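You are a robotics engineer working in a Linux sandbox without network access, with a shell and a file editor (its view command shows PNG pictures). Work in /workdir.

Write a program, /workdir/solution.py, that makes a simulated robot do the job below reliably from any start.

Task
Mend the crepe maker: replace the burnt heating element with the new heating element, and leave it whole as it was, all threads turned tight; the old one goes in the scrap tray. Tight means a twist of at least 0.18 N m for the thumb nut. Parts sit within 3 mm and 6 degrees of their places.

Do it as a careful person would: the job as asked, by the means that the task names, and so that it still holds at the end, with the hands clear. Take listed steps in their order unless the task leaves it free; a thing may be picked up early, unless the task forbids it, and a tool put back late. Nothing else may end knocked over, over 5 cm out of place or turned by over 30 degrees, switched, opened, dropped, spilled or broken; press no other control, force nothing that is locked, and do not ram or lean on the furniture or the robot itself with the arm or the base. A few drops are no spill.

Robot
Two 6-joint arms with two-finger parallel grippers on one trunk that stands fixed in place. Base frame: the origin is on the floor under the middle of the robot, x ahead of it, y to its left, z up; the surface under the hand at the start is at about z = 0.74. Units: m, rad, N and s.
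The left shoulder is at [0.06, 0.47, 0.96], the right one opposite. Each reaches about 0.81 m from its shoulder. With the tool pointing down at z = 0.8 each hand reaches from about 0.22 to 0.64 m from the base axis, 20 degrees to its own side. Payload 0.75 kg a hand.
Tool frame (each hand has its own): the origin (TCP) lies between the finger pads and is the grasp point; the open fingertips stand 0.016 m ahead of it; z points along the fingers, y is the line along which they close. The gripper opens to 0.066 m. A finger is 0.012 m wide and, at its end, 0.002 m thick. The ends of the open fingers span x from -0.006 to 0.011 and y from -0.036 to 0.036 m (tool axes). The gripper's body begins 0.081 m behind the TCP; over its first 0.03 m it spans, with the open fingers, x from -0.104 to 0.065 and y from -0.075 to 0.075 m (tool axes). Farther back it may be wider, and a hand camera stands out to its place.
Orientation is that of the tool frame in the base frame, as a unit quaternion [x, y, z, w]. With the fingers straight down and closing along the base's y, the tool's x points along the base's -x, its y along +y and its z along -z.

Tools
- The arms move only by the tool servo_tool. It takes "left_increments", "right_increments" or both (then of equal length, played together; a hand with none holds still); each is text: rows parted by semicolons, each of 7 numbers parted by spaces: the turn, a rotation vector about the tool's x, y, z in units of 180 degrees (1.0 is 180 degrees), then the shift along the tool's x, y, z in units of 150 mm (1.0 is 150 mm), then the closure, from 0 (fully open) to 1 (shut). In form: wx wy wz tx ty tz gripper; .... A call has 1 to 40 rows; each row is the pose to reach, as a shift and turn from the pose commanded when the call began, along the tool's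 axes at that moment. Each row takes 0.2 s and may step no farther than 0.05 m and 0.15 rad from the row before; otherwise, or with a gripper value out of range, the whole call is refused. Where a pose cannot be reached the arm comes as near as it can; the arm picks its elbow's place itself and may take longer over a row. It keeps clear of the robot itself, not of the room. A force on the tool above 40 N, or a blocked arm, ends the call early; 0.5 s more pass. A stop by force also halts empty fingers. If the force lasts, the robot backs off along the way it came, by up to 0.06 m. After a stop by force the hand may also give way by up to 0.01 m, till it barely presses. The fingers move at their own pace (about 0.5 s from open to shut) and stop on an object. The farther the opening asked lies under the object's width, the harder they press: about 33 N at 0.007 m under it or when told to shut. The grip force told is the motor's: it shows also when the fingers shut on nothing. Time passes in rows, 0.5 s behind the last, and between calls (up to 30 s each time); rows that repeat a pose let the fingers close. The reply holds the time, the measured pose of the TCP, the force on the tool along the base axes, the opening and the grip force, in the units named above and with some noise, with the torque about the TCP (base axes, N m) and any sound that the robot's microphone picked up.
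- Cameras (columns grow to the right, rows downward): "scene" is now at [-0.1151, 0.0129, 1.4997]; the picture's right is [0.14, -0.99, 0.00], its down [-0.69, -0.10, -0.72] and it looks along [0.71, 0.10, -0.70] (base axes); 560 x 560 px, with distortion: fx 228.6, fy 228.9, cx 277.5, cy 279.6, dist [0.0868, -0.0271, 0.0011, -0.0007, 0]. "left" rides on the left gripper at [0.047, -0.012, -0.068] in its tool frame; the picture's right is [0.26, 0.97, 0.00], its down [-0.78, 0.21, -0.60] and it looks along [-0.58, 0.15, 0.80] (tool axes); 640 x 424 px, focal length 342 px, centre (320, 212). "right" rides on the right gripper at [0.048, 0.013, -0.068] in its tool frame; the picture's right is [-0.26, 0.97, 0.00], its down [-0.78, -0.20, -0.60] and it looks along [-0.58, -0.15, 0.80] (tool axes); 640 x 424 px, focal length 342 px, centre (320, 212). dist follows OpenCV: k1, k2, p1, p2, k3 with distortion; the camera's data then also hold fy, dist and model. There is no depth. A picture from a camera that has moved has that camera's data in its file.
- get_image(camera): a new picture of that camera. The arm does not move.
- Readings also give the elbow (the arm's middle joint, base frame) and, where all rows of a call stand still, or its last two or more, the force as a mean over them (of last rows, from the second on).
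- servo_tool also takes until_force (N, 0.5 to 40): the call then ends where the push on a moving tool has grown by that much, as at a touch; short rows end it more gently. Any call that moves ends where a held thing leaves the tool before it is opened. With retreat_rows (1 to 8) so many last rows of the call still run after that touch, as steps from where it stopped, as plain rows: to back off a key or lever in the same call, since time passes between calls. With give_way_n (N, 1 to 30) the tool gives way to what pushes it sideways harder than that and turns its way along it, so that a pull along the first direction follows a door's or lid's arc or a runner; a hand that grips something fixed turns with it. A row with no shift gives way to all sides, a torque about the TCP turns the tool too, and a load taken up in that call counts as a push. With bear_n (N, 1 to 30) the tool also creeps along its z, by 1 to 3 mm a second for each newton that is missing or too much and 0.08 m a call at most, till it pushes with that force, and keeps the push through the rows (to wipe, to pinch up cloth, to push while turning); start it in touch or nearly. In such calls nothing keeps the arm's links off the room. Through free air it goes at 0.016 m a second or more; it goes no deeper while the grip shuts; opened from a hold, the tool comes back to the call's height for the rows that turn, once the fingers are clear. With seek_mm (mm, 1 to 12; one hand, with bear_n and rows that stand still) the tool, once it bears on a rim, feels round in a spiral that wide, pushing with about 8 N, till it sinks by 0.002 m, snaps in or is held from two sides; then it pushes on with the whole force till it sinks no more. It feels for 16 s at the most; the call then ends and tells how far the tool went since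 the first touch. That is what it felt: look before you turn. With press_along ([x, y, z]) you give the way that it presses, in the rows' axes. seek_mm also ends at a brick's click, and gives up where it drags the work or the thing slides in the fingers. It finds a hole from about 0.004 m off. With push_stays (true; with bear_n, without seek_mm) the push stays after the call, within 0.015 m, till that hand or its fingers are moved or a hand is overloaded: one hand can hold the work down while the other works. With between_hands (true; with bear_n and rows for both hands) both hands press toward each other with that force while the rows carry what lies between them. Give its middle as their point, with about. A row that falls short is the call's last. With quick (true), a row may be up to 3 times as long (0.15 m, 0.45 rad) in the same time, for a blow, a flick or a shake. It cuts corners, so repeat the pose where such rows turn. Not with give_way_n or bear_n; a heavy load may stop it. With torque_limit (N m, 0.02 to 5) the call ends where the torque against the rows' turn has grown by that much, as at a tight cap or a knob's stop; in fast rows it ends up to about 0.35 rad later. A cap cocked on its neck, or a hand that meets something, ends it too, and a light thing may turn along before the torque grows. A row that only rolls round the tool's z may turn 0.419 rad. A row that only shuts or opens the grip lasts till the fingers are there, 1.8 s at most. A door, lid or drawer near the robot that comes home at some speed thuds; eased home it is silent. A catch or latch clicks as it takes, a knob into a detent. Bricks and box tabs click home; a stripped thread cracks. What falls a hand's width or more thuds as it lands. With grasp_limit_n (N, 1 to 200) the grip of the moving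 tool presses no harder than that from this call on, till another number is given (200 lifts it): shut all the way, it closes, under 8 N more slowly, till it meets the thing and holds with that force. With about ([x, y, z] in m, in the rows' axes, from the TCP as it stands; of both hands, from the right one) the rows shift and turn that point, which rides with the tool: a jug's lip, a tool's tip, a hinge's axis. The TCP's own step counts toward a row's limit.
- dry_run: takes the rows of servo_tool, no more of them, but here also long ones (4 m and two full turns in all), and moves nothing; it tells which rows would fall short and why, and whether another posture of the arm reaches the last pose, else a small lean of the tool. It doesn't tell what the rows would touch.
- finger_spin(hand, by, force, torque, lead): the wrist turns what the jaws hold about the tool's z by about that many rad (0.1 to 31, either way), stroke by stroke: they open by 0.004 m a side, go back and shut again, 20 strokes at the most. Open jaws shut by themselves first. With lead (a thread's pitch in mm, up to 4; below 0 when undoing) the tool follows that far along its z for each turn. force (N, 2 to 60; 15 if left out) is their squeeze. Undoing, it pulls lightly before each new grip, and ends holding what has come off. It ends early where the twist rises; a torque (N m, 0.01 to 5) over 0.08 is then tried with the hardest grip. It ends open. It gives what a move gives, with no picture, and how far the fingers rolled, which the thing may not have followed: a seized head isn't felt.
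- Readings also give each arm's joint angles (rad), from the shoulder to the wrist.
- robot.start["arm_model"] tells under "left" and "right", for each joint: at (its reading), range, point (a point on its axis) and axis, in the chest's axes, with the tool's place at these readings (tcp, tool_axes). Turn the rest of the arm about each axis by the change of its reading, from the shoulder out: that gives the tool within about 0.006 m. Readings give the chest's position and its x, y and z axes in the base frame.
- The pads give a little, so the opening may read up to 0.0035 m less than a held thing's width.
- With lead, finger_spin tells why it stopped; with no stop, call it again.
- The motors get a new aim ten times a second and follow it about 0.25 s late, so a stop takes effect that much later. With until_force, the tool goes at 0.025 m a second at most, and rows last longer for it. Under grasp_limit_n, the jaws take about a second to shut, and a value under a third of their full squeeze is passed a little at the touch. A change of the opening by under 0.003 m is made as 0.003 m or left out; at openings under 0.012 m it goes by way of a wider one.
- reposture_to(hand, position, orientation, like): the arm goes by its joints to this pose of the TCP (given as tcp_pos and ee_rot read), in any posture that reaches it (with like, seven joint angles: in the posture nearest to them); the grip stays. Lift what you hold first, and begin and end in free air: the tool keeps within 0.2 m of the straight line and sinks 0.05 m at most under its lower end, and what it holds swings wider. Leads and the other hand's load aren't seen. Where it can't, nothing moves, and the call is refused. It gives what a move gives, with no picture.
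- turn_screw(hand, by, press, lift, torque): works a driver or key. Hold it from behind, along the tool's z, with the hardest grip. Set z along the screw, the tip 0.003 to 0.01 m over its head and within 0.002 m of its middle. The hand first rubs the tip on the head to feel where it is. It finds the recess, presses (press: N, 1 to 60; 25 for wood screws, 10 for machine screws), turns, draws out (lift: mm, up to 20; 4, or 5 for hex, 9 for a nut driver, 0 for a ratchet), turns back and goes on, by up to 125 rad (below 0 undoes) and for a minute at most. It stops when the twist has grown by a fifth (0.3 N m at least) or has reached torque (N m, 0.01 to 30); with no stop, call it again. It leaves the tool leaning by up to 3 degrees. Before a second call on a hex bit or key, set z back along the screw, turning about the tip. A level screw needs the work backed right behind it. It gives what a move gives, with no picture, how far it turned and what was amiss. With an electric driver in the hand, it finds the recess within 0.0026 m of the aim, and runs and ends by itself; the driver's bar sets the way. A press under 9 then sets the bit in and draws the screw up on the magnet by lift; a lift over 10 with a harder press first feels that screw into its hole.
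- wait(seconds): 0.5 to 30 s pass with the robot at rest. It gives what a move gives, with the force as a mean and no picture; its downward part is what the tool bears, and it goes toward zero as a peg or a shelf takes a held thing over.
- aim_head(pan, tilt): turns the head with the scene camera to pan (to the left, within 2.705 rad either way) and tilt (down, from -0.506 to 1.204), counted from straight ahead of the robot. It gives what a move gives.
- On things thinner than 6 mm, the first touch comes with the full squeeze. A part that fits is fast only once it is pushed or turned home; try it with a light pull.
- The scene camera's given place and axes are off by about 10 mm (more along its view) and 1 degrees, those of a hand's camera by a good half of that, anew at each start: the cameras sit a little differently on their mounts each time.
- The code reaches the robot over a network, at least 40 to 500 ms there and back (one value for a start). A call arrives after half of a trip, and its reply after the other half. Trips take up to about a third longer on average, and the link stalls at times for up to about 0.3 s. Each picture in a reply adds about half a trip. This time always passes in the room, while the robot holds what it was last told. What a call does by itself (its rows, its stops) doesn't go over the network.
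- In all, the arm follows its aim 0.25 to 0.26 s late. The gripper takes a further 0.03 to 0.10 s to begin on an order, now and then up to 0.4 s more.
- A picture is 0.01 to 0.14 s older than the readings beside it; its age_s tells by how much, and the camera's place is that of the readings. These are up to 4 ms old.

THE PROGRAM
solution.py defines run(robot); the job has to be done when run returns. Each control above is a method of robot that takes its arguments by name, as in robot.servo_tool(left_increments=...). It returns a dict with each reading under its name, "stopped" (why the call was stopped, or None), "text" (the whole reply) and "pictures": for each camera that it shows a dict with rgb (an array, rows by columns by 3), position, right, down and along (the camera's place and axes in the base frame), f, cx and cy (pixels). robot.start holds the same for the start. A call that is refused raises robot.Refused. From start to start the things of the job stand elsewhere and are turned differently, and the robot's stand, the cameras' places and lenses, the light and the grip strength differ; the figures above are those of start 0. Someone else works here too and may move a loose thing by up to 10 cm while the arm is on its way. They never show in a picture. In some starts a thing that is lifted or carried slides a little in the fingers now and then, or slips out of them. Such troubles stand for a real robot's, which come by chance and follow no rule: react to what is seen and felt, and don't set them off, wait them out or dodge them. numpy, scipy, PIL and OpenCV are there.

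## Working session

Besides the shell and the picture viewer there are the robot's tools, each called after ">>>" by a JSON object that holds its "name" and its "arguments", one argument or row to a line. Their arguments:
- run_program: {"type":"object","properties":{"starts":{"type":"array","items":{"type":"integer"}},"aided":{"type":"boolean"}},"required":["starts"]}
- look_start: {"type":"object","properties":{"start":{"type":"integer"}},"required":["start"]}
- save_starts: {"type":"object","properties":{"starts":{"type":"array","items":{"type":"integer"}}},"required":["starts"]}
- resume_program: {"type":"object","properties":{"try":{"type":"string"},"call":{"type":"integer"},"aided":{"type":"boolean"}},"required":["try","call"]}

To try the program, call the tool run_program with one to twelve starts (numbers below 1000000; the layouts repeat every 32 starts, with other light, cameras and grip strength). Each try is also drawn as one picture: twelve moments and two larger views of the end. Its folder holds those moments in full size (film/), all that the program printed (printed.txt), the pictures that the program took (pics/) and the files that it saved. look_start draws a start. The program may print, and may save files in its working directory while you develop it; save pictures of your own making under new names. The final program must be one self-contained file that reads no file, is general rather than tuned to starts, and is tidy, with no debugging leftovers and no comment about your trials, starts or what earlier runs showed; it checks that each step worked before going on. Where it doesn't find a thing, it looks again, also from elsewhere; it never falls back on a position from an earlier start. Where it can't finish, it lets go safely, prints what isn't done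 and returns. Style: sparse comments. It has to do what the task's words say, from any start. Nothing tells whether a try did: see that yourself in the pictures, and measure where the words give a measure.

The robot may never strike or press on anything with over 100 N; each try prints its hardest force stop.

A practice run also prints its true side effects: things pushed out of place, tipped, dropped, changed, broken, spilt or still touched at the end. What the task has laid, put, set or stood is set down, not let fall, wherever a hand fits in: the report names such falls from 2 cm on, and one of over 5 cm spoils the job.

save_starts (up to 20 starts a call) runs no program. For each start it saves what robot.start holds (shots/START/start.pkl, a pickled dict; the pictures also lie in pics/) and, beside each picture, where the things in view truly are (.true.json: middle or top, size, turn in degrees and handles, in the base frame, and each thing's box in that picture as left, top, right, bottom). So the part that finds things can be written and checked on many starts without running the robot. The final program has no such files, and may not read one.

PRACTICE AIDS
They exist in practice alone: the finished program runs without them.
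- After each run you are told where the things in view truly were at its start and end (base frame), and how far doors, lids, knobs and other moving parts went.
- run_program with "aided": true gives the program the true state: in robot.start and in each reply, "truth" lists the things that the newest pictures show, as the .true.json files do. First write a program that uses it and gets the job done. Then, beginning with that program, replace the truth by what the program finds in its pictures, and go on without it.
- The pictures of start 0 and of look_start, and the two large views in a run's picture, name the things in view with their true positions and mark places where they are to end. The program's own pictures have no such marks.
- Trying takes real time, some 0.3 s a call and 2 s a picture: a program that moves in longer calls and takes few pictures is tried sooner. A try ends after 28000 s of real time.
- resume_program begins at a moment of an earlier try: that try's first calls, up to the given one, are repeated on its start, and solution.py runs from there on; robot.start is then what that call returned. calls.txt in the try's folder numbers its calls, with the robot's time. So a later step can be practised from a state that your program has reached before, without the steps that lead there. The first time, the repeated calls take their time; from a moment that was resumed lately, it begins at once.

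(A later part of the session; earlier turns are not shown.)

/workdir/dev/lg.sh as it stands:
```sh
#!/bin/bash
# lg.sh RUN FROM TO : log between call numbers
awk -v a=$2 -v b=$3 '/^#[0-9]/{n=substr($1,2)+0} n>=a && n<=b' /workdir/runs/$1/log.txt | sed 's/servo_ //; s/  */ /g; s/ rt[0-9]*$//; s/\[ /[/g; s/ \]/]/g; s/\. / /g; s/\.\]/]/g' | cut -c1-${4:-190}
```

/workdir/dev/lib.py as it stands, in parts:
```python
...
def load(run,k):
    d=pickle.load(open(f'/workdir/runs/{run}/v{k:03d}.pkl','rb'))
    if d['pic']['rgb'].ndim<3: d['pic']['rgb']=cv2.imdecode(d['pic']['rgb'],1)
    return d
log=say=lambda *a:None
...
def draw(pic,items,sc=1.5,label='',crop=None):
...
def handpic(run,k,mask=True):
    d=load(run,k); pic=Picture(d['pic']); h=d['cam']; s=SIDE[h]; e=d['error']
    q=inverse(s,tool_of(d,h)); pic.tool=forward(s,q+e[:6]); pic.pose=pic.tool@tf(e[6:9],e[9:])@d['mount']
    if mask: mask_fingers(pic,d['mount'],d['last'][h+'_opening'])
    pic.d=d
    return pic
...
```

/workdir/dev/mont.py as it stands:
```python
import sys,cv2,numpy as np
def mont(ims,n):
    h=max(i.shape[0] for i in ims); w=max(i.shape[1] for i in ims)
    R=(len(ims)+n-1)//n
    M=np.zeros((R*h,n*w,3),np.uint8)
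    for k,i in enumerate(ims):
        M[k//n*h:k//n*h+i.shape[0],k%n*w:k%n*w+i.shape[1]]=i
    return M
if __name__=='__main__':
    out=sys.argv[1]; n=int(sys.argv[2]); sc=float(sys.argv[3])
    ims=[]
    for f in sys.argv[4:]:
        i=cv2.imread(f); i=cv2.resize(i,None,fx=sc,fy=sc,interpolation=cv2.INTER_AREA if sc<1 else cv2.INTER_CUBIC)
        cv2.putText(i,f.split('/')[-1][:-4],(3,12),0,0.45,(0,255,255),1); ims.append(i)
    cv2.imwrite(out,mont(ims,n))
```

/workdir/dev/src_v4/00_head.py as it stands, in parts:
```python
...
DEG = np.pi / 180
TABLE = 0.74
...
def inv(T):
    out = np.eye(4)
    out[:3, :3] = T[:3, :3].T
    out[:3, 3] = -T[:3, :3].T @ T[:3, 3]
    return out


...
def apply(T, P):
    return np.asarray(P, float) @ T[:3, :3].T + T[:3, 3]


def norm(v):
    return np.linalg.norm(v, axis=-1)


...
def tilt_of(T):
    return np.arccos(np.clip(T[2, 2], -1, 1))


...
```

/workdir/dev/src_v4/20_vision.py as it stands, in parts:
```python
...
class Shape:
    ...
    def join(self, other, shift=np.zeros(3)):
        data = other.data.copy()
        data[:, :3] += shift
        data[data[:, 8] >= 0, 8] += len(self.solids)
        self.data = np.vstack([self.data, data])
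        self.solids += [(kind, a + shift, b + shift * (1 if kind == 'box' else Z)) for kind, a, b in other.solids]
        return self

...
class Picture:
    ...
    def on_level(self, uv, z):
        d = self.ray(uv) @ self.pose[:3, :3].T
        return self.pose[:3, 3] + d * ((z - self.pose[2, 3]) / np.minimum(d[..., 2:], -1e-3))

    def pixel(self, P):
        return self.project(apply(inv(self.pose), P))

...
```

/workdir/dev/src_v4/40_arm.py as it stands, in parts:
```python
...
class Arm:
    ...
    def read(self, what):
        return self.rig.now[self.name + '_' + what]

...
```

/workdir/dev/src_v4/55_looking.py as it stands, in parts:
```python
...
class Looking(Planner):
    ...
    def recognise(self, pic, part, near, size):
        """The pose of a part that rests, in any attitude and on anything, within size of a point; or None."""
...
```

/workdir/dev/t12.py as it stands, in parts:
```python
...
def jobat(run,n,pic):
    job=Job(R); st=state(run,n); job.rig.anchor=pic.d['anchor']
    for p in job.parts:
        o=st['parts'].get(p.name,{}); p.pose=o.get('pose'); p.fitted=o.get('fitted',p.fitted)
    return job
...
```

View /workdir/pics/a.png

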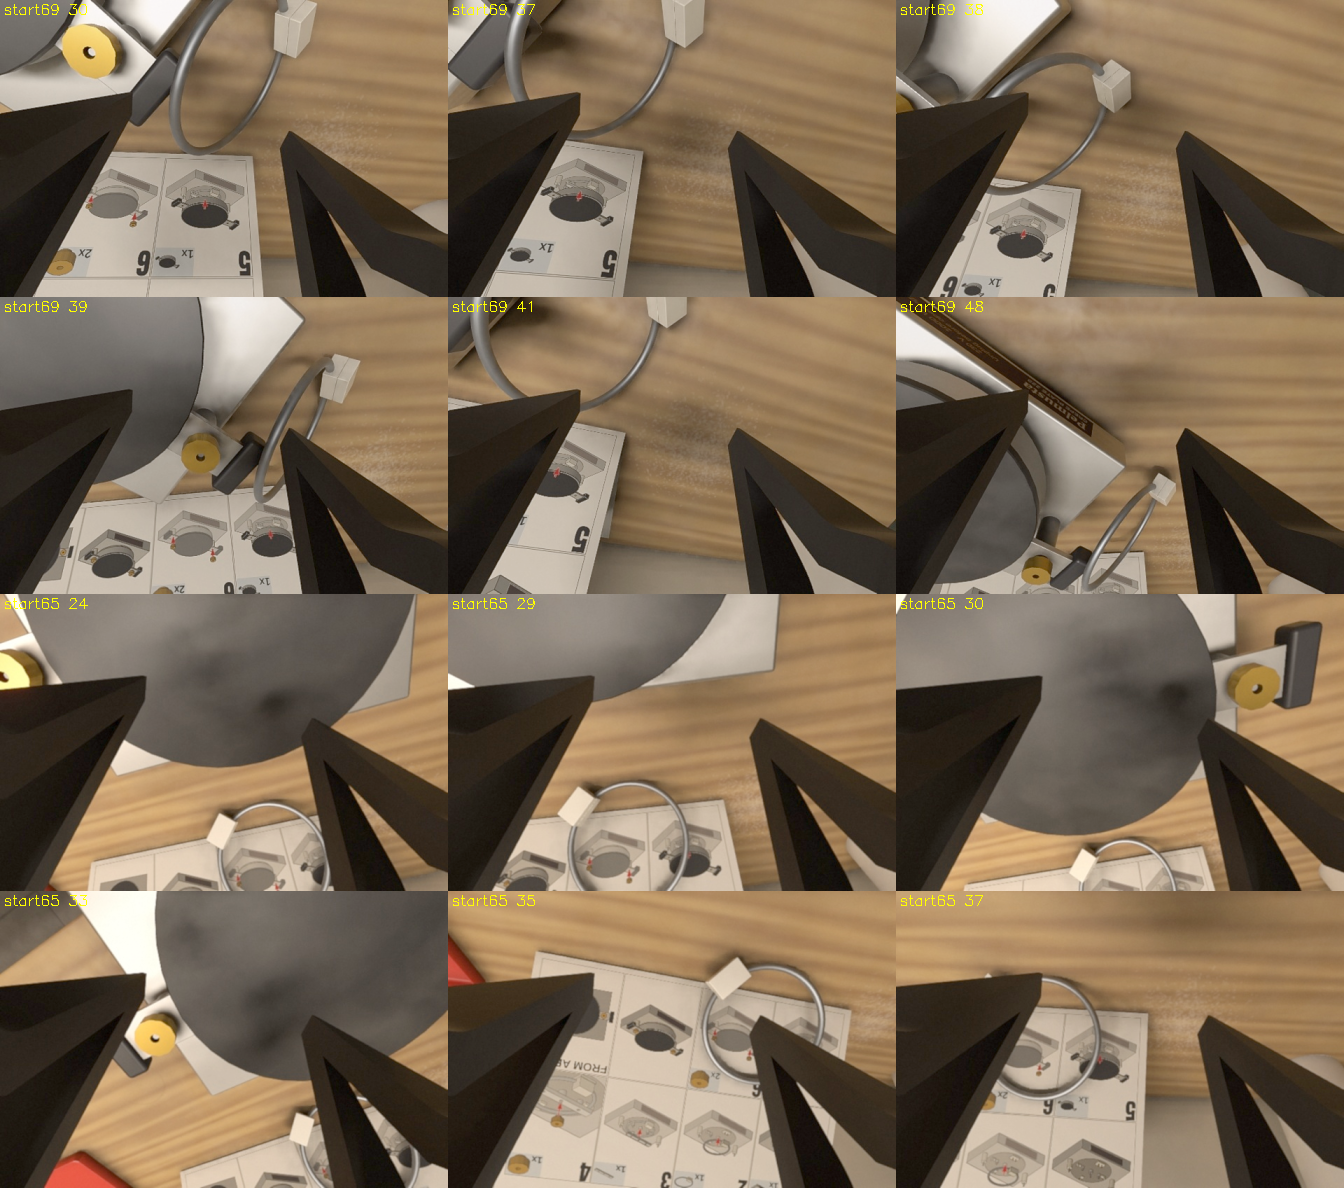

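```bash
cd /workdir/dev; ./lg.sh 016_start70 668 760 170 | grep -v "^maker\|pic " | head -120; ls ../runs/016_start70/film
```

```text
#668 1546.4 right=3 R[358.2 -80.2 792.6] F[1.9, 2.9, -4.7] T[0.03, 0.05, 0.0] op 25.8/33
load 0.90 290 18 [0.2 -0.2 -0.2 0.1 -0.4 -0.1] tilt 0.9
#670 1553.2 right=24 R[596.7 -274.3 779.6] F[-2.1, -1.2, 0.3] T[-0.08, 0.12, -0.07] op 25.8/33
load 0.89 290 18 [0 0.1 0.3 0.1 0.1 -0.1] tilt 1.2
#672 1555.8 right=3 R[595.1 -268 771.2] F[-9.4, -3.3, 8.4] T[0.18, 0.26, 0.16] op 25.8/32
#673 1557.2 right=1 R[593.4 -267.9 764.8] F[-8.4, -3.7, 2.3] T[0.02, 0.07, 0.04] op 43.7/0
#674 1559.0 right=4 R[594.5 -265.9 796.3] F[3.0, 1.7, -4.5] T[-0.02, -0.08, 0.02] op 43.7/0
spot burnt element 0.96 393 [-3.4 0.8 6.3 0.1 -0.2 0.2]
#676 1565.0 right=20 R[524 -285.6 977.8] F[9.0, 4.0, 1.1] T[-0.08, 0.05, -0.06] op 65.7/0
seek scrap tray 0.89 299 shown 1.00 gap -16.4 [667 -274 737] tilt 1
seek scrap tray 0.86 291 shown 1.00 gap -18.7 [665 -265 737] tilt 3
seek scrap tray 0.70 231 shown 1.00 gap -20.8 [669 -272 737] tilt 3
seek scrap tray 0.59 186 shown 0.94 gap -22.5 [669 -229 732] tilt 2
seek scrap tray 0.60 159 shown 0.89 gap -3.2 [721 -269 749] tilt 1
seek scrap tray 0.58 176 shown 0.91 gap -12.0 [660 -272 742] tilt 1
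seek scrap tray 0.57 177 shown 0.92 gap -17.9 [665 -229 738] tilt 2
seek scrap tray 0.58 160 shown 0.95 gap -10.0 [718 -269 743] tilt 1
seek scrap tray 0.57 159 shown 0.96 gap -6.4 [709 -270 748] tilt 1
seek scrap tray 0.49 150 shown 0.93 gap -21.7 [669 -229 735] tilt 2
seek scrap tray 0.42 114 shown 0.96 gap -11.4 [790 -270 744] tilt 2
seek scrap tray 0.42 115 shown 0.96 gap -4.8 [782 -270 749] tilt 2
#678 1573.0 right=25 R[200.9 -696.6 984.8] F[4.3, -5.1, 0.8] T[-0.08, -0.06, -0.06] op 65.7/0
table: maker 0.88 322 [-5.1 -15.3 8.3 0.2 0.4 -0.1]
table [0.305 -0.655] [1.095 0.75] []
#680 1579.9 right=24 R[537.6 -310.1 964.2] F[-7.7, -2.7, -0.9] T[-0.06, 0.06, 0.0] op 65.7/0
seek scrap tray 0.95 309 shown 0.94 gap -6.1 [663 -268 745] tilt 0
found scrap tray [662.9 -268.4 734.2 0 0 90.3]
** in tray [0.0786 0.0828 0.0091]
STATE 16 call 681 rt 6447
slide [442.8 223.7 739.5 0.4 0.3 -104.6] [496 122.9 740 0.1 -0 -83]
#682 1587.7 right=24 R[203.3 -697.9 985.1] F[4.1, -4.3, 0.5] T[-0.06, -0.01, -0.07] op 65.7/0
#683 1594.7 left=30 L[416.2 129.6 880.5] F[1.3, -0.1, 2.4] T[0.13, 0.05, -0.01] op 55.9/0
#685 1597.8 left=5 L[410.8 100.4 853.4] F[-5.0, 4.2, 2.3] T[0.09, 0.1, -0.01] op 55.9/0
#686 1599.2 left=1 L[409.7 100.2 853.1] F[-6.9, 7.5, 5.1] T[0.1, -0.12, 0.19] op 35.7/33
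#687 1603.2 left=15 L[524.9 25.5 844.9] F[-25.4, 30.8, 6.0] T[-0.23, -0.17, 0.09] op 35.0/33
#688 1604.5 left=3 L[525.2 23.7 845] F[2.3, -2.7, 0.1] T[0.13, -0.05, 0.25] op 35.0/33 stopped in row 2 (left hand): the force on the tool passed its limit at 40 N (the r
** tow left 1 146 [-14 -27 12] [2.3, -2.7, 0.1] 0.035
#689 1605.9 left=2 L[525.1 23.7 845] F[2.3, -3.1, 0.1] T[0.07, 0.14, 0.12] op 35.0/33 stops so far: 1, the hardest at 40 N
#690 1607.3 left=1 L[525.2 23.7 844.3] F[6.2, -5.5, 1.2] T[-0.01, 0.19, 0.0] op 55.9/0 stops so far: 1, the hardest at 40 N
#691 1609.3 left=5 L[522.4 48.1 875.9] F[11.6, -8.6, -2.3] T[-0.04, -0.05, 0.08] op 55.9/0 stops so far: 1, the hardest at 40 N
#692 1612.5 left=11 L[440.4 139.6 1006.8] F[7.4, -6.5, 1.0] T[-0.06, -0.01, -0.08] op 66.1/0 stops so far: 1, the hardest at 40 N
slide [504.9 157.9 739.5 0.1 0 -81.5] [496 122.9 740 0.1 -0 -83]
#694 1617.7 left=11 L[522.1 55.3 896] F[0.2, -0.7, 3.0] T[0.13, 0.09, -0.02] op 55.9/0 stops so far: 1, the hardest at 40 N
#696 1620.8 left=5 L[523 31.7 854] F[-8.0, 7.4, 0.6] T[-0.04, -0.01, -0.06] op 55.9/0 stops so far: 1, the hardest at 40 N
#697 1622.7 left=1 L[523.8 31.2 854] F[-7.9, 7.1, 0.7] T[-0.06, -0.52, 0.32] op 35.7/33 stops so far: 1, the hardest at 40 N
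#698 1624.9 left=6 L[525.7 23.4 850.9] F[-22.3, 26.3, 7.2] T[-0.11, -0.06, 0.35] op 35.7/33 stops so far: 1, the hardest at 40 N
#699 1626.8 left=3 L[528.4 12.8 848.5] F[-0.8, -0.3, 1.8] T[0.1, -0.35, 0.24] op 35.7/33 stopped in row 3 (left hand): the force on the tool passed its limit at 40 N (the
** tow left 1 146 [-17 -16 8] [-0.8, -0.3, 1.8] 0.0357
#700 1628.2 left=2 L[528.4 12.8 848.6] F[-5.8, 5.4, 0.3] T[-0.18, -0.06, 0.04] op 35.7/33 stops so far: 2, the hardest at 40 N
#701 1629.6 left=1 L[528.6 11.9 849.2] F[2.7, -2.0, 1.0] T[0.11, 0.09, 0.04] op 55.9/0 stops so far: 2, the hardest at 40 N
#702 1631.6 left=5 L[523 35.3 879.2] F[10.7, -9.1, -1.9] T[0.01, -0.07, 0.09] op 55.9/0 stops so far: 2, the hardest at 40 N
#703 1634.8 left=11 L[444.6 126.8 1008.4] F[7.7, -7.1, 0.4] T[-0.06, -0.04, -0.07] op 65.7/0 stops so far: 2, the hardest at 40 N
slide [505.2 153.7 739.6 0.1 0 -80.7] [496 122.9 740 0.1 -0 -83]
#705 1640.0 left=11 L[522.5 53 896.2] F[0.1, -0.9, 2.7] T[0.07, 0.06, 0.04] op 55.9/0 stops so far: 2, the hardest at 40 N
#707 1643.0 left=5 L[523.9 27 852.7] F[-9.2, 7.5, 0.7] T[0.0, 0.04, -0.12] op 55.9/0 stops so far: 2, the hardest at 40 N
#708 1644.2 left=1 L[525.8 28.8 853.7] F[-8.9, 6.2, 0.8] T[-0.03, -0.04, 0.1] op 55.9/0 stops so far: 2, the hardest at 40 N
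#709 1645.6 left=1 L[525.7 28.3 854.1] F[-3.6, 2.4, 3.8] T[0.1, 0.19, -0.14] op 35.7/32 stops so far: 2, the hardest at 40 N
#710 1647.5 left=5 L[527.1 23.5 851.7] F[-19.5, 23.2, 7.9] T[0.03, -0.12, 0.29] op 36.1/33 stops so far: 2, the hardest at 40 N
#711 1649.5 left=3 L[528.7 14 849.4] F[0.0, -0.1, 2.1] T[0.18, -0.21, 0.22] op 35.7/33 stopped in row 3 (left hand): the force on the tool passed its limit at 40 N (the r
** tow left 1 146 [-17 -17 7] [0.0, -0.1, 2.1] 0.0357
#712 1650.8 left=2 L[528.7 14 849.4] F[-1.6, 1.6, 1.0] T[-0.1, 0.03, 0.04] op 35.7/32 stops so far: 3, the hardest at 40 N
#713 1652.2 left=1 L[528.7 12.9 849.9] F[2.9, -2.5, -0.2] T[0.09, 0.03, 0.04] op 55.9/0 stops so far: 3, the hardest at 40 N
#714 1654.2 left=5 L[523.4 35.7 880.4] F[11.1, -9.0, -2.4] T[-0.01, -0.08, 0.07] op 55.9/0 stops so far: 3, the hardest at 40 N
#715 1657.4 left=11 L[441.6 129.4 1007.9] F[7.9, -6.7, 0.5] T[-0.12, -0.02, -0.08] op 65.7/0 stops so far: 3, the hardest at 40 N
slide [504.8 152.2 739.6 0.1 0 -80.4] [496 122.9 740 0.1 -0 -83]
#717 1662.6 left=11 L[523.5 49.7 893.8] F[1.7, -1.1, 2.7] T[0.09, 0.11, 0.01] op 55.9/0 stops so far: 3, the hardest at 40 N
#719 1665.8 left=6 L[526.8 27.7 854.1] F[-8.8, 7.6, 1.4] T[0.0, -0.09, -0.04] op 55.9/0 stops so far: 3, the hardest at 40 N
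#720 1667.8 left=1 L[526.1 27.1 853.7] F[-3.1, 2.7, 3.9] T[0.08, 0.36, -0.11] op 35.7/33 stops so far: 3, the hardest at 40 N
#721 1669.8 left=5 L[527.3 24 852.3] F[-16.9, 22.4, 6.4] T[0.01, 0.06, 0.21] op 36.1/33 stops so far: 3, the hardest at 40 N
#722 1671.3 left=3 L[529.3 13.1 849.2] F[-20.4, 33.4, 5.2] T[-0.17, -0.29, -0.04] op 35.7/33 stops so far: 3, the hardest at 40 N
** tow left 1 146 [-18 -16 8] [-20.4, 33.4, 5.2] 0.0357
#723 1672.7 left=2 L[528.7 13 849.9] F[-3.9, 3.8, 2.4] T[-0.13, -0.31, 0.23] op 35.7/33 stops so far: 3, the hardest at 40 N
#724 1674.1 left=1 L[528.7 13.3 849.8] F[-3.6, 3.1, 0.5] T[-0.04, 0.02, -0.02] op 55.9/0 stops so far: 3, the hardest at 40 N
#725 1676.1 left=5 L[522.5 35.1 881.4] F[10.0, -7.9, -1.9] T[0.02, -0.07, 0.04] op 55.9/0 stops so far: 3, the hardest at 40 N
#726 1679.3 left=11 L[441.6 128.4 1007.3] F[7.5, -6.3, 1.1] T[-0.06, -0.03, -0.06] op 65.7/0 stops so far: 3, the hardest at 40 N
slide [505.2 151.7 739.9 0.1 0 -80.3] [496 122.9 740 0.1 -0 -83]
#728 1684.5 left=11 L[522.5 52.3 895.1] F[1.2, -1.3, 3.4] T[0.09, 0.06, -0.01] op 55.9/0 stops so far: 3, the hardest at 40 N
#730 1687.7 left=5 L[526.5 25.6 854] F[-8.3, 7.6, 0.8] T[-0.03, 0.01, -0.07] op 55.9/0 stops so far: 3, the hardest at 40 N
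#731 1689.6 left=1 L[526.4 24.8 854.2] F[-4.2, 4.5, 2.5] T[0.08, 0.26, -0.05] op 35.7/34 stops so far: 3, the hardest at 40 N
#732 1691.6 left=5 L[527.4 22.7 853.3] F[-19.8, 24.8, 6.5] T[0.05, -0.25, 0.34] op 36.1/33 stops so far: 3, the hardest at 40 N
#733 1693.2 left=3 L[529 12.6 850.3] F[-16.1, 28.9, 7.1] T[-0.11, -0.08, -0.07] op 35.7/33 stops so far: 3, the hardest at 40 N
** tow left 1 146 [-18 -16 7] [-16.1, 28.9, 7.1] 0.0357
#734 1694.6 left=2 L[528.6 12.6 850.7] F[5.2, -5.1, 4.7] T[0.05, 0.06, 0.06] op 35.7/33 stops so far: 3, the hardest at 40 N
#735 1696.0 left=1 L[528.6 13 849.1] F[4.8, -4.1, 1.2] T[0.06, 0.1, 0.04] op 55.9/0 stops so far: 3, the hardest at 40 N
#736 1697.9 left=5 L[522.6 35.8 878.7] F[10.5, -8.3, -2.3] T[-0.02, -0.03, 0.08] op 55.9/0 stops so far: 3, the hardest at 40 N
#737 1701.1 left=11 L[442.9 127.1 1006.4] F[7.8, -6.5, 1.3] T[-0.1, -0.03, -0.09] op 65.7/0 stops so far: 3, the hardest at 40 N
slide [503.7 150.7 739.6 0.1 0 -80.1] [496 122.9 740 0.1 -0 -83]
#739 1706.1 left=10 L[524.6 45.8 901.8] F[0.7, -0.1, 2.6] T[0.04, 0.14, 0.05] op 55.9/0 stops so far: 3, the hardest at 40 N
#741 1709.4 left=6 L[523.3 24.6 853.5] F[-8.8, 8.5, -0.1] T[0.0, 0.1, -0.08] op 55.9/0 stops so far: 3, the hardest at 40 N
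#742 1710.6 left=1 L[526.8 24.7 854.3] F[-10.6, 8.4, -0.5] T[-0.01, -0.12, 0.01] op 55.9/0 stops so far: 3, the hardest at 40 N
#743 1712.5 left=1 L[526.8 24.8 854.7] F[-1.6, 2.5, 3.2] T[-0.07, 0.29, -0.3] op 36.1/34 stops so far: 3, the hardest at 40 N
#744 1714.5 left=5 L[527.4 23.3 853.6] F[-14.0, 20.7, 9.0] T[0.14, 0.0, 0.25] op 36.1/34 stops so far: 3, the hardest at 40 N
#745 1716.4 left=3 L[528.3 13.7 850.6] F[-2.7, 1.8, 1.0] T[0.14, -0.19, 0.2] op 35.7/33 stopped in row 3 (left hand): the force on the tool passed its limit at 40 N (the 
** tow left 1 151 [-17 -18 7] [-2.7, 1.8, 1.0] 0.0357
#746 1717.8 left=2 L[528.2 13.7 850.6] F[-2.6, 1.0, -0.9] T[-0.06, 0.07, -0.01] op 35.7/33 stops so far: 4, the hardest at 40 N
#747 1719.1 left=1 L[528.2 12.8 851] F[2.2, -2.3, 0.6] T[0.12, 0.08, 0.02] op 55.9/0 stops so far: 4, the hardest at 40 N
#748 1721.1 left=5 L[524.2 33.5 883.4] F[9.2, -9.2, -1.5] T[-0.03, -0.09, 0.13] op 55.9/0 stops so far: 4, the hardest at 40 N
#749 1724.5 left=12 L[441 130.6 1008.2] F[8.2, -6.6, 1.5] T[0.01, 0.05, -0.1] op 65.7/0 stops so far: 4, the hardest at 40 N
slide [504 150 739.8 0.1 0 -80] [496 122.9 740 0.1 -0 -83]
#751 1729.5 left=10 L[525.1 45.5 899.1] F[1.5, -1.1, 2.7] T[0.1, 0.08, 0.05] op 55.9/0 stops so far: 4, the hardest at 40 N
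#753 1732.6 left=5 L[524.6 22.5 854.4] F[-9.4, 7.6, 1.3] T[-0.02, 0.09, -0.08] op 55.9/0 stops so far: 4, the hardest at 40 N
#754 1733.8 left=1 L[527.5 23.1 855.3] F[-5.2, 4.1, 1.3] T[-0.02, 0.07, -0.04] op 55.9/0 stops so far: 4, the hardest at 40 N
#755 1734.9 left=1 L[525.3 25.6 852] F[-3.1, 2.4, 1.5] T[-0.01, -0.07, -0.05] op 55.9/0 stops so far: 4, the hardest at 40 N
#756 1736.3 left=1 L[525.8 26 851.8] F[0.3, -1.3, 3.1] T[0.24, -0.19, -0.11] op 35.7/33 stops so far: 4, the hardest at 40 N
#757 1738.3 left=5 L[526.7 23.5 850.7] F[-20.7, 26.0, 4.9] T[-0.06, -0.14, 0.09] op 36.1/33 stops so far: 4, the hardest at 40 N
#758 1739.9 left=3 L[530.5 13 848.8] F[-20.6, 31.9, 4.9] T[-0.3, -0.09, -0.17] op 35.7/33 stops so far: 4, the hardest at 40 N
** tow left 1 151 [-19 -17 8] [-20.6, 31.9, 4.9] 0.0357
#759 1741.2 left=2 L[529.9 12.8 849.5] F[-8.8, 7.8, 0.8] T[-0.02, -0.17, 0.18] op 35.7/33 stops so far: 4, the hardest at 40 N
#760 1742.6 left=1 L[529.9 13.1 849.5] F[-2.4, 2.0, 0.5] T[-0.02, 0.06, 0.06] op 55.9/0 stops so far: 4, the hardest at 40 N
00_0s.png
01_48s.png
02_101s.png
03_156s.png
04_263s.png
05_417s.png
06_659s.png
07_859s.png
08_1066s.png
09_1252s.png
10_1553s.png
11_1759s.png
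```

```bash
cd /workdir/dev; cat > /tmp/q.py <<'E'
from lib import *
for run in sorted(os.listdir('/workdir/runs')):
    if not run.startswith(('015','016')): continue
    L=open(f'/workdir/runs/{run}/log.txt').read().split('\n'); k=None; out={}; st=0
    for l in L:
        if ' pic ' in l: k=int(l.split()[2])
        if l.startswith('STATE'): st=int(l.split()[1])
        if l.startswith('seek') and 'element' in l: out.setdefault((st,l.split()[1]),set()).add(k)
    if out: print(run,{a:sorted(b) for a,b in out.items()})
d=load('016_start69',38); print(d['truth'])
d=load('016_start65',35); print(d['truth'])
E
python3 - < /tmp/q.py; nproc
```

```text
016_start65 {(2, 'new'): [14, 15, 20, 21, 24, 26, 27, 28, 29, 30, 31, 32, 33, 34, 35, 36, 37, 38]}
016_start68 {(2, 'new'): [14, 15, 18, 19], (8, 'burnt'): [112, 113]}
016_start69 {(2, 'new'): [11, 12, 18, 20, 21, 30, 32, 33, 34, 35, 36, 37, 38, 39, 40, 41, 42, 43, 44, 45, 46, 47, 48, 49, 50, 52, 53, 54, 56, 57, 58, 59, 60, 61, 62, 63, 64, 65, 66, 67, 68, 69, 70, 71, 72, 73, 74, 75, 76, 77, 78, 79, 80, 81, 82, 83, 84, 85, 86, 87, 88, 89, 90, 91, 92, 93, 94, 95, 96, 97, 98, 100, 101, 102, 103, 104, 105, 106, 107, 108, 109, 110, 111, 112, 113, 114, 115]}
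016_start70 {(2, 'new'): [14, 15, 24, 25], (8, 'burnt'): [94, 95]}
[{'name': 'crepe maker housing', 'centre': [0.464, 0.188, 0.801], 'size': [0.3, 0.24, 0.123], 'yaw': -131.0, 'tilt': 0, 'foot_top_z': [0.74, 0.863]}, {'name': 'heating element', 'centre': [0.573, 0.386, 0.803], 'size': [0.152, 0.164, 0.025], 'yaw': -163.0, 'tilt': 52, 'foot_top_z': [0.707, 0.899]}, {'name': 'crepe plate', 'centre': [0.464, 0.188, 0.834], 'size': [0.354, 0.219, 0.042], 'yaw': -131.0, 'tilt': 0, 'foot_top_z': [0.813, 0.855]}, {'name': 'thumb nut', 'centre': [0.549, 0.286, 0.858], 'size': [0.028, 0.028, 0.018], 'yaw': -131.0, 'tilt': 0, 'foot_top_z': [0.849, 0.867]}, {'name': 'thumb nut', 'centre': [0.378, 0.09, 0.858], 'size': [0.028, 0.028, 0.018], 'yaw': -131.0, 'tilt': 0, 'foot_top_z': [0.849, 0.867]}, {'name': 'maker scrap', 'top': [0.6, -0.17, 0.744], 'size': [0.214, 0.209], 'yaw': -90.0}, {'name': 'leaflet', 'centre': [0.779, 0.2, 0.873], 'size': [0.42, 0.193, 0.265], 'yaw': -90.0, 'tilt': 0, 'foot_top_z': [0.74, 1.005]}, {'name': 'kitchen roll', 'centre': [0.807, 0.72, 0.855], 'size': [0.112, 0.112, 0.23], 'yaw': -90.0, 'tilt': 0, 'foot_top_z': [0.74, 0.97]}]
[{'name': 'crepe maker housing', 'centre': [0.404, 0.209, 0.801], 'size': [0.3, 0.24, 0.123], 'yaw': -93.0, 'tilt': 0, 'foot_top_z': [0.74, 0.863]}, {'name': 'heating element', 'centre': [0.698, 0.173, 0.799], 'size': [0.152, 0.164, 0.025], 'yaw': -53.0, 'tilt': 47, 'foot_top_z': [0.71, 0.889]}, {'name': 'crepe plate', 'centre': [0.404, 0.209, 0.834], 'size': [0.354, 0.219, 0.042], 'yaw': -93.0, 'tilt': 0, 'foot_top_z': [0.813, 0.855]}, {'name': 'thumb nut', 'centre': [0.41, 0.338, 0.858], 'size': [0.028, 0.028, 0.018], 'yaw': -93.0, 'tilt': 0, 'foot_top_z': [0.849, 0.867]}, {'name': 'thumb nut', 'centre': [0.398, 0.079, 0.858],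 'size': [0.028, 0.028, 0.018], 'yaw': -99.0, 'tilt': 0, 'foot_top_z': [0.849, 0.867]}, {'name': 'maker scrap', 'top': [0.65, -0.32, 0.744], 'size': [0.214, 0.209], 'yaw': -90.0}, {'name': 'leaflet', 'centre': [0.792, 0.092, 0.873], 'size': [0.42, 0.193, 0.265], 'yaw': -95.0, 'tilt': 0, 'foot_top_z': [0.74, 1.005]}, {'name': 'scrap tray', 'centre': [0.65, -0.32, 0.751], 'size': [0.22, 0.215, 0.022], 'yaw': -90.0, 'tilt': 0, 'foot_top_z': [0.74, 0.762]}]
2
```

```bash
cd /workdir/dev; cp -r src src_v4_bak 2>/dev/null; cat > t14.py <<'E'
from t12 import *
import multiprocessing as mp
CASES=[('016_start65',2,k,'new') for k in [14,15,20,21,24,26,27,28,29,30,31,32,33,34,35,36,37,38]]+[('016_start68',2,k,'new') for k in (14,15,18,19)]+[('016_start68',8,k,'burnt') for k in (112,113)]+[('016_start70',2,k,'new') for k in (14,15,24,25)]+[('016_start70',8,k,'burnt') for k in (94,95)]
CASES+=[('016_start69',2,k,'new') for k in [11,12,18,20,21,30,32,33,34,35,37,38,39,40,41,42,44,45,47,48,49,50,52,53,54,63,64,65,66,67,68,69,70,71,72,74,76,78,80,84,88,92,96,100,104,108,112]]
def one(c):
    run,n,k,name=c; pic=handpic(run,k); job=jobat(run,n,pic); part=next(p for p in job.parts if name in p.name); part.fitted=False
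    near=pic.on_level(np.array([320,212-85.]),TABLE); L=[]; lib.log=lambda *a:L.append(' '.join(map(str,a)))
    tr=[t for t in pic.d['truth'] if 'element' in t['name'] and ('burnt' in t['name'])==(name=='burnt')]
    t=time.time(); P=job.recognise(pic,part,near,0.13); t=time.time()-t
    c0=np.array(tr[0]['centre']) if tr else None
    inr=c0 is not None and np.abs(c0-near)[:2].max()<0.14
    err=None if P is None or c0 is None else norm(apply(P,(0,-.006,.0125))-c0)
    tag='--' if P is None and not inr else 'miss' if P is None else 'ok' if err is not None and err<0.02 else 'FALSE'
    s='%s %d %s %s %.1fs %s %s'%(run,k,name,tag,t,'' if err is None else 'err %.0f tilt %.0f'%(err*1e3,tilt_of(P)/DEG),'' if not tr else 'true tilt %d px %s'%(tr[0]['tilt'],np.round(pic.pixel(c0))))
    return tag,s,L,draw(pic,[] if P is None else [(part.shape,inv(pic.pose)@P,(0,0,255))],0.42,'%s %d %s'%(run[-2:],k,tag))
if __name__=='__main__':
    cv2.setNumThreads(1)
    with mp.Pool(2) as p: R_=p.map(one,CASES,1)
    for tag,s,L,im in R_:
        print(s)
        if len(sys.argv)>1 and tag in sys.argv[1:]:
            for l in L[:3]: print('      ',l)
    from collections import Counter; print(Counter(r[0] for r in R_))
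    cv2.imwrite('/workdir/pics/a.png',mont([r[3] for r in R_ if r[0] in('miss','FALSE')][:36] or [R_[0][3]],6))
E
OMP_NUM_THREADS=1 timeout 560 python3 t14.py | tail -80
```

```text
016_start65 14 new ok 4.3s err 3 tilt 2 true tilt 0 px [293. 112.]
016_start65 15 new ok 4.3s err 4 tilt 1 true tilt 0 px [318. 116.]
016_start65 20 new ok 4.2s err 3 tilt 2 true tilt 0 px [329. 120.]
016_start65 21 new ok 4.2s err 4 tilt 1 true tilt 0 px [323. 120.]
016_start65 24 new -- 3.5s  true tilt 47 px [385. 376.]
016_start65 26 new -- 3.9s  true tilt 47 px [1798.  -21.]
016_start65 27 new FALSE 3.5s err 456 tilt 44 true tilt 47 px [688. 248.]
016_start65 28 new -- 4.2s  true tilt 47 px [-1036.   -60.]
016_start65 29 new -- 4.0s  true tilt 47 px [250. 352.]
016_start65 30 new FALSE 3.9s err 185 tilt 43 true tilt 47 px [325. 422.]
016_start65 31 new ok 3.0s err 5 tilt 42 true tilt 47 px [268. 218.]
016_start65 32 new -- 3.2s  true tilt 47 px [545. 110.]
016_start65 33 new -- 3.4s  true tilt 47 px [502. 367.]
016_start65 34 new FALSE 3.7s err 145 tilt 44 true tilt 47 px [432. 299.]
016_start65 35 new ok 3.2s err 4 tilt 44 true tilt 47 px [448. 192.]
016_start65 36 new FALSE 3.1s err 343 tilt 42 true tilt 47 px [534.  80.]
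016_start65 37 new ok 3.4s err 7 tilt 59 true tilt 47 px [197. 209.]
016_start65 38 new FALSE 2.3s err 232 tilt 26 true tilt 47 px [336.  46.]
016_start68 14 new ok 3.8s err 10 tilt 0 true tilt 0 px [335. 116.]
016_start68 15 new ok 4.3s err 8 tilt 3 true tilt 0 px [338. 127.]
016_start68 18 new ok 4.0s err 8 tilt 1 true tilt 0 px [345. 125.]
016_start68 19 new ok 4.5s err 8 tilt 0 true tilt 0 px [335. 133.]
016_start68 112 burnt miss 3.5s  true tilt 5 px [283. 119.]
016_start68 113 burnt ok 3.5s err 5 tilt 5 true tilt 5 px [328. 117.]
016_start70 14 new ok 3.7s err 13 tilt 0 true tilt 0 px [348. 133.]
016_start70 15 new ok 4.4s err 13 tilt 2 true tilt 0 px [342. 112.]
016_start70 24 new ok 3.7s err 8 tilt 0 true tilt 0 px [331. 127.]
016_start70 25 new ok 3.5s err 6 tilt 1 true tilt 0 px [315. 118.]
016_start70 94 burnt ok 3.9s err 6 tilt 0 true tilt 0 px [335. 136.]
016_start70 95 burnt ok 3.4s err 6 tilt 0 true tilt 0 px [328. 114.]
016_start69 11 new ok 3.9s err 6 tilt 0 true tilt 0 px [332. 139.]
016_start69 12 new ok 3.9s err 8 tilt 3 true tilt 0 px [318. 122.]
016_start69 18 new ok 4.1s err 10 tilt 2 true tilt 0 px [245.  43.]
016_start69 20 new ok 4.2s err 6 tilt 1 true tilt 0 px [328. 137.]
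016_start69 21 new ok 4.2s err 7 tilt 1 true tilt 0 px [320. 112.]
016_start69 30 new miss 3.8s  true tilt 52 px [345. 129.]
016_start69 32 new -- 3.8s  true tilt 52 px [-2150. -1529.]
016_start69 33 new -- 3.7s  true tilt 52 px [1555.  164.]
016_start69 34 new FALSE 3.4s err 548 tilt 44 true tilt 52 px [721. 265.]
016_start69 35 new FALSE 2.5s err 405 tilt 18 true tilt 52 px [1264. -217.]
016_start69 37 new miss 3.9s  true tilt 52 px [241. 102.]
016_start69 38 new miss 3.8s  true tilt 52 px [226. 203.]
016_start69 39 new miss 3.6s  true tilt 52 px [430. 210.]
016_start69 40 new miss 3.6s  true tilt 52 px [437. 119.]
016_start69 41 new miss 3.6s  true tilt 52 px [209.  74.]
016_start69 42 new -- 2.4s  true tilt 52 px [  970. -2093.]
016_start69 44 new FALSE 3.5s err 255 tilt 44 true tilt 52 px [-20. -37.]
016_start69 45 new -- 3.1s  true tilt 52 px [   90. -1957.]
016_start69 47 new -- 3.8s  true tilt 52 px [ 52. 210.]
016_start69 48 new -- 3.7s  true tilt 52 px [334. 349.]
016_start69 49 new FALSE 3.6s err 285 tilt 42 true tilt 52 px [583. 226.]
016_start69 50 new -- 3.2s  true tilt 52 px [575. 198.]
016_start69 52 new FALSE 3.3s err 306 tilt 45 true tilt 52 px [1031.  -49.]
016_start69 53 new -- 3.2s  true tilt 52 px [576. 202.]
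016_start69 54 new FALSE 3.2s err 410 tilt 31 true tilt 52 px [  4353. -13005.]
016_start69 63 new FALSE 3.4s err 256 tilt 44 true tilt 52 px [814.  21.]
016_start69 64 new -- 3.3s  true tilt 52 px [572. 202.]
016_start69 65 new FALSE 3.1s err 328 tilt 31 true tilt 52 px [ 1561. -4679.]
016_start69 66 new FALSE 3.4s err 303 tilt 43 true tilt 52 px [757. 112.]
016_start69 67 new -- 2.5s  true tilt 52 px [636. 167.]
016_start69 68 new FALSE 2.8s err 324 tilt 28 true tilt 52 px [ 10342. -56100.]
016_start69 69 new -- 3.3s  true tilt 52 px [1303. -112.]
016_start69 70 new FALSE 2.8s err 299 tilt 43 true tilt 52 px [1785. -318.]
016_start69 71 new FALSE 3.1s err 433 tilt 42 true tilt 52 px [595. 212.]
016_start69 72 new -- 2.9s  true tilt 52 px [ 21718. -72617.]
016_start69 74 new FALSE 3.0s err 271 tilt 42 true tilt 52 px [570. 194.]
016_start69 76 new miss 3.4s  true tilt 52 px [528. 104.]
016_start69 78 new -- 3.7s  true tilt 52 px [915.  95.]
016_start69 80 new FALSE 3.5s err 534 tilt 43 true tilt 52 px [808. 246.]
016_start69 84 new FALSE 3.8s err 254 tilt 43 true tilt 52 px [696.  75.]
016_start69 88 new -- 3.5s  true tilt 52 px [789. 253.]
016_start69 92 new FALSE 4.1s err 576 tilt 49 true tilt 52 px [1080.  264.]
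016_start69 96 new FALSE 3.6s err 301 tilt 42 true tilt 52 px [1014.  -10.]
016_start69 100 new -- 3.9s  true tilt 52 px [1585.  184.]
016_start69 104 new FALSE 2.3s err 404 tilt 45 true tilt 52 px [1248. -228.]
016_start69 108 new FALSE 3.0s err 286 tilt 43 true tilt 52 px [573. 199.]
016_start69 112 new FALSE 3.0s err 321 tilt 28 true tilt 52 px [ 10036. -56452.]
Counter({'FALSE': 25, 'ok': 23, '--': 21, 'miss': 8})
```

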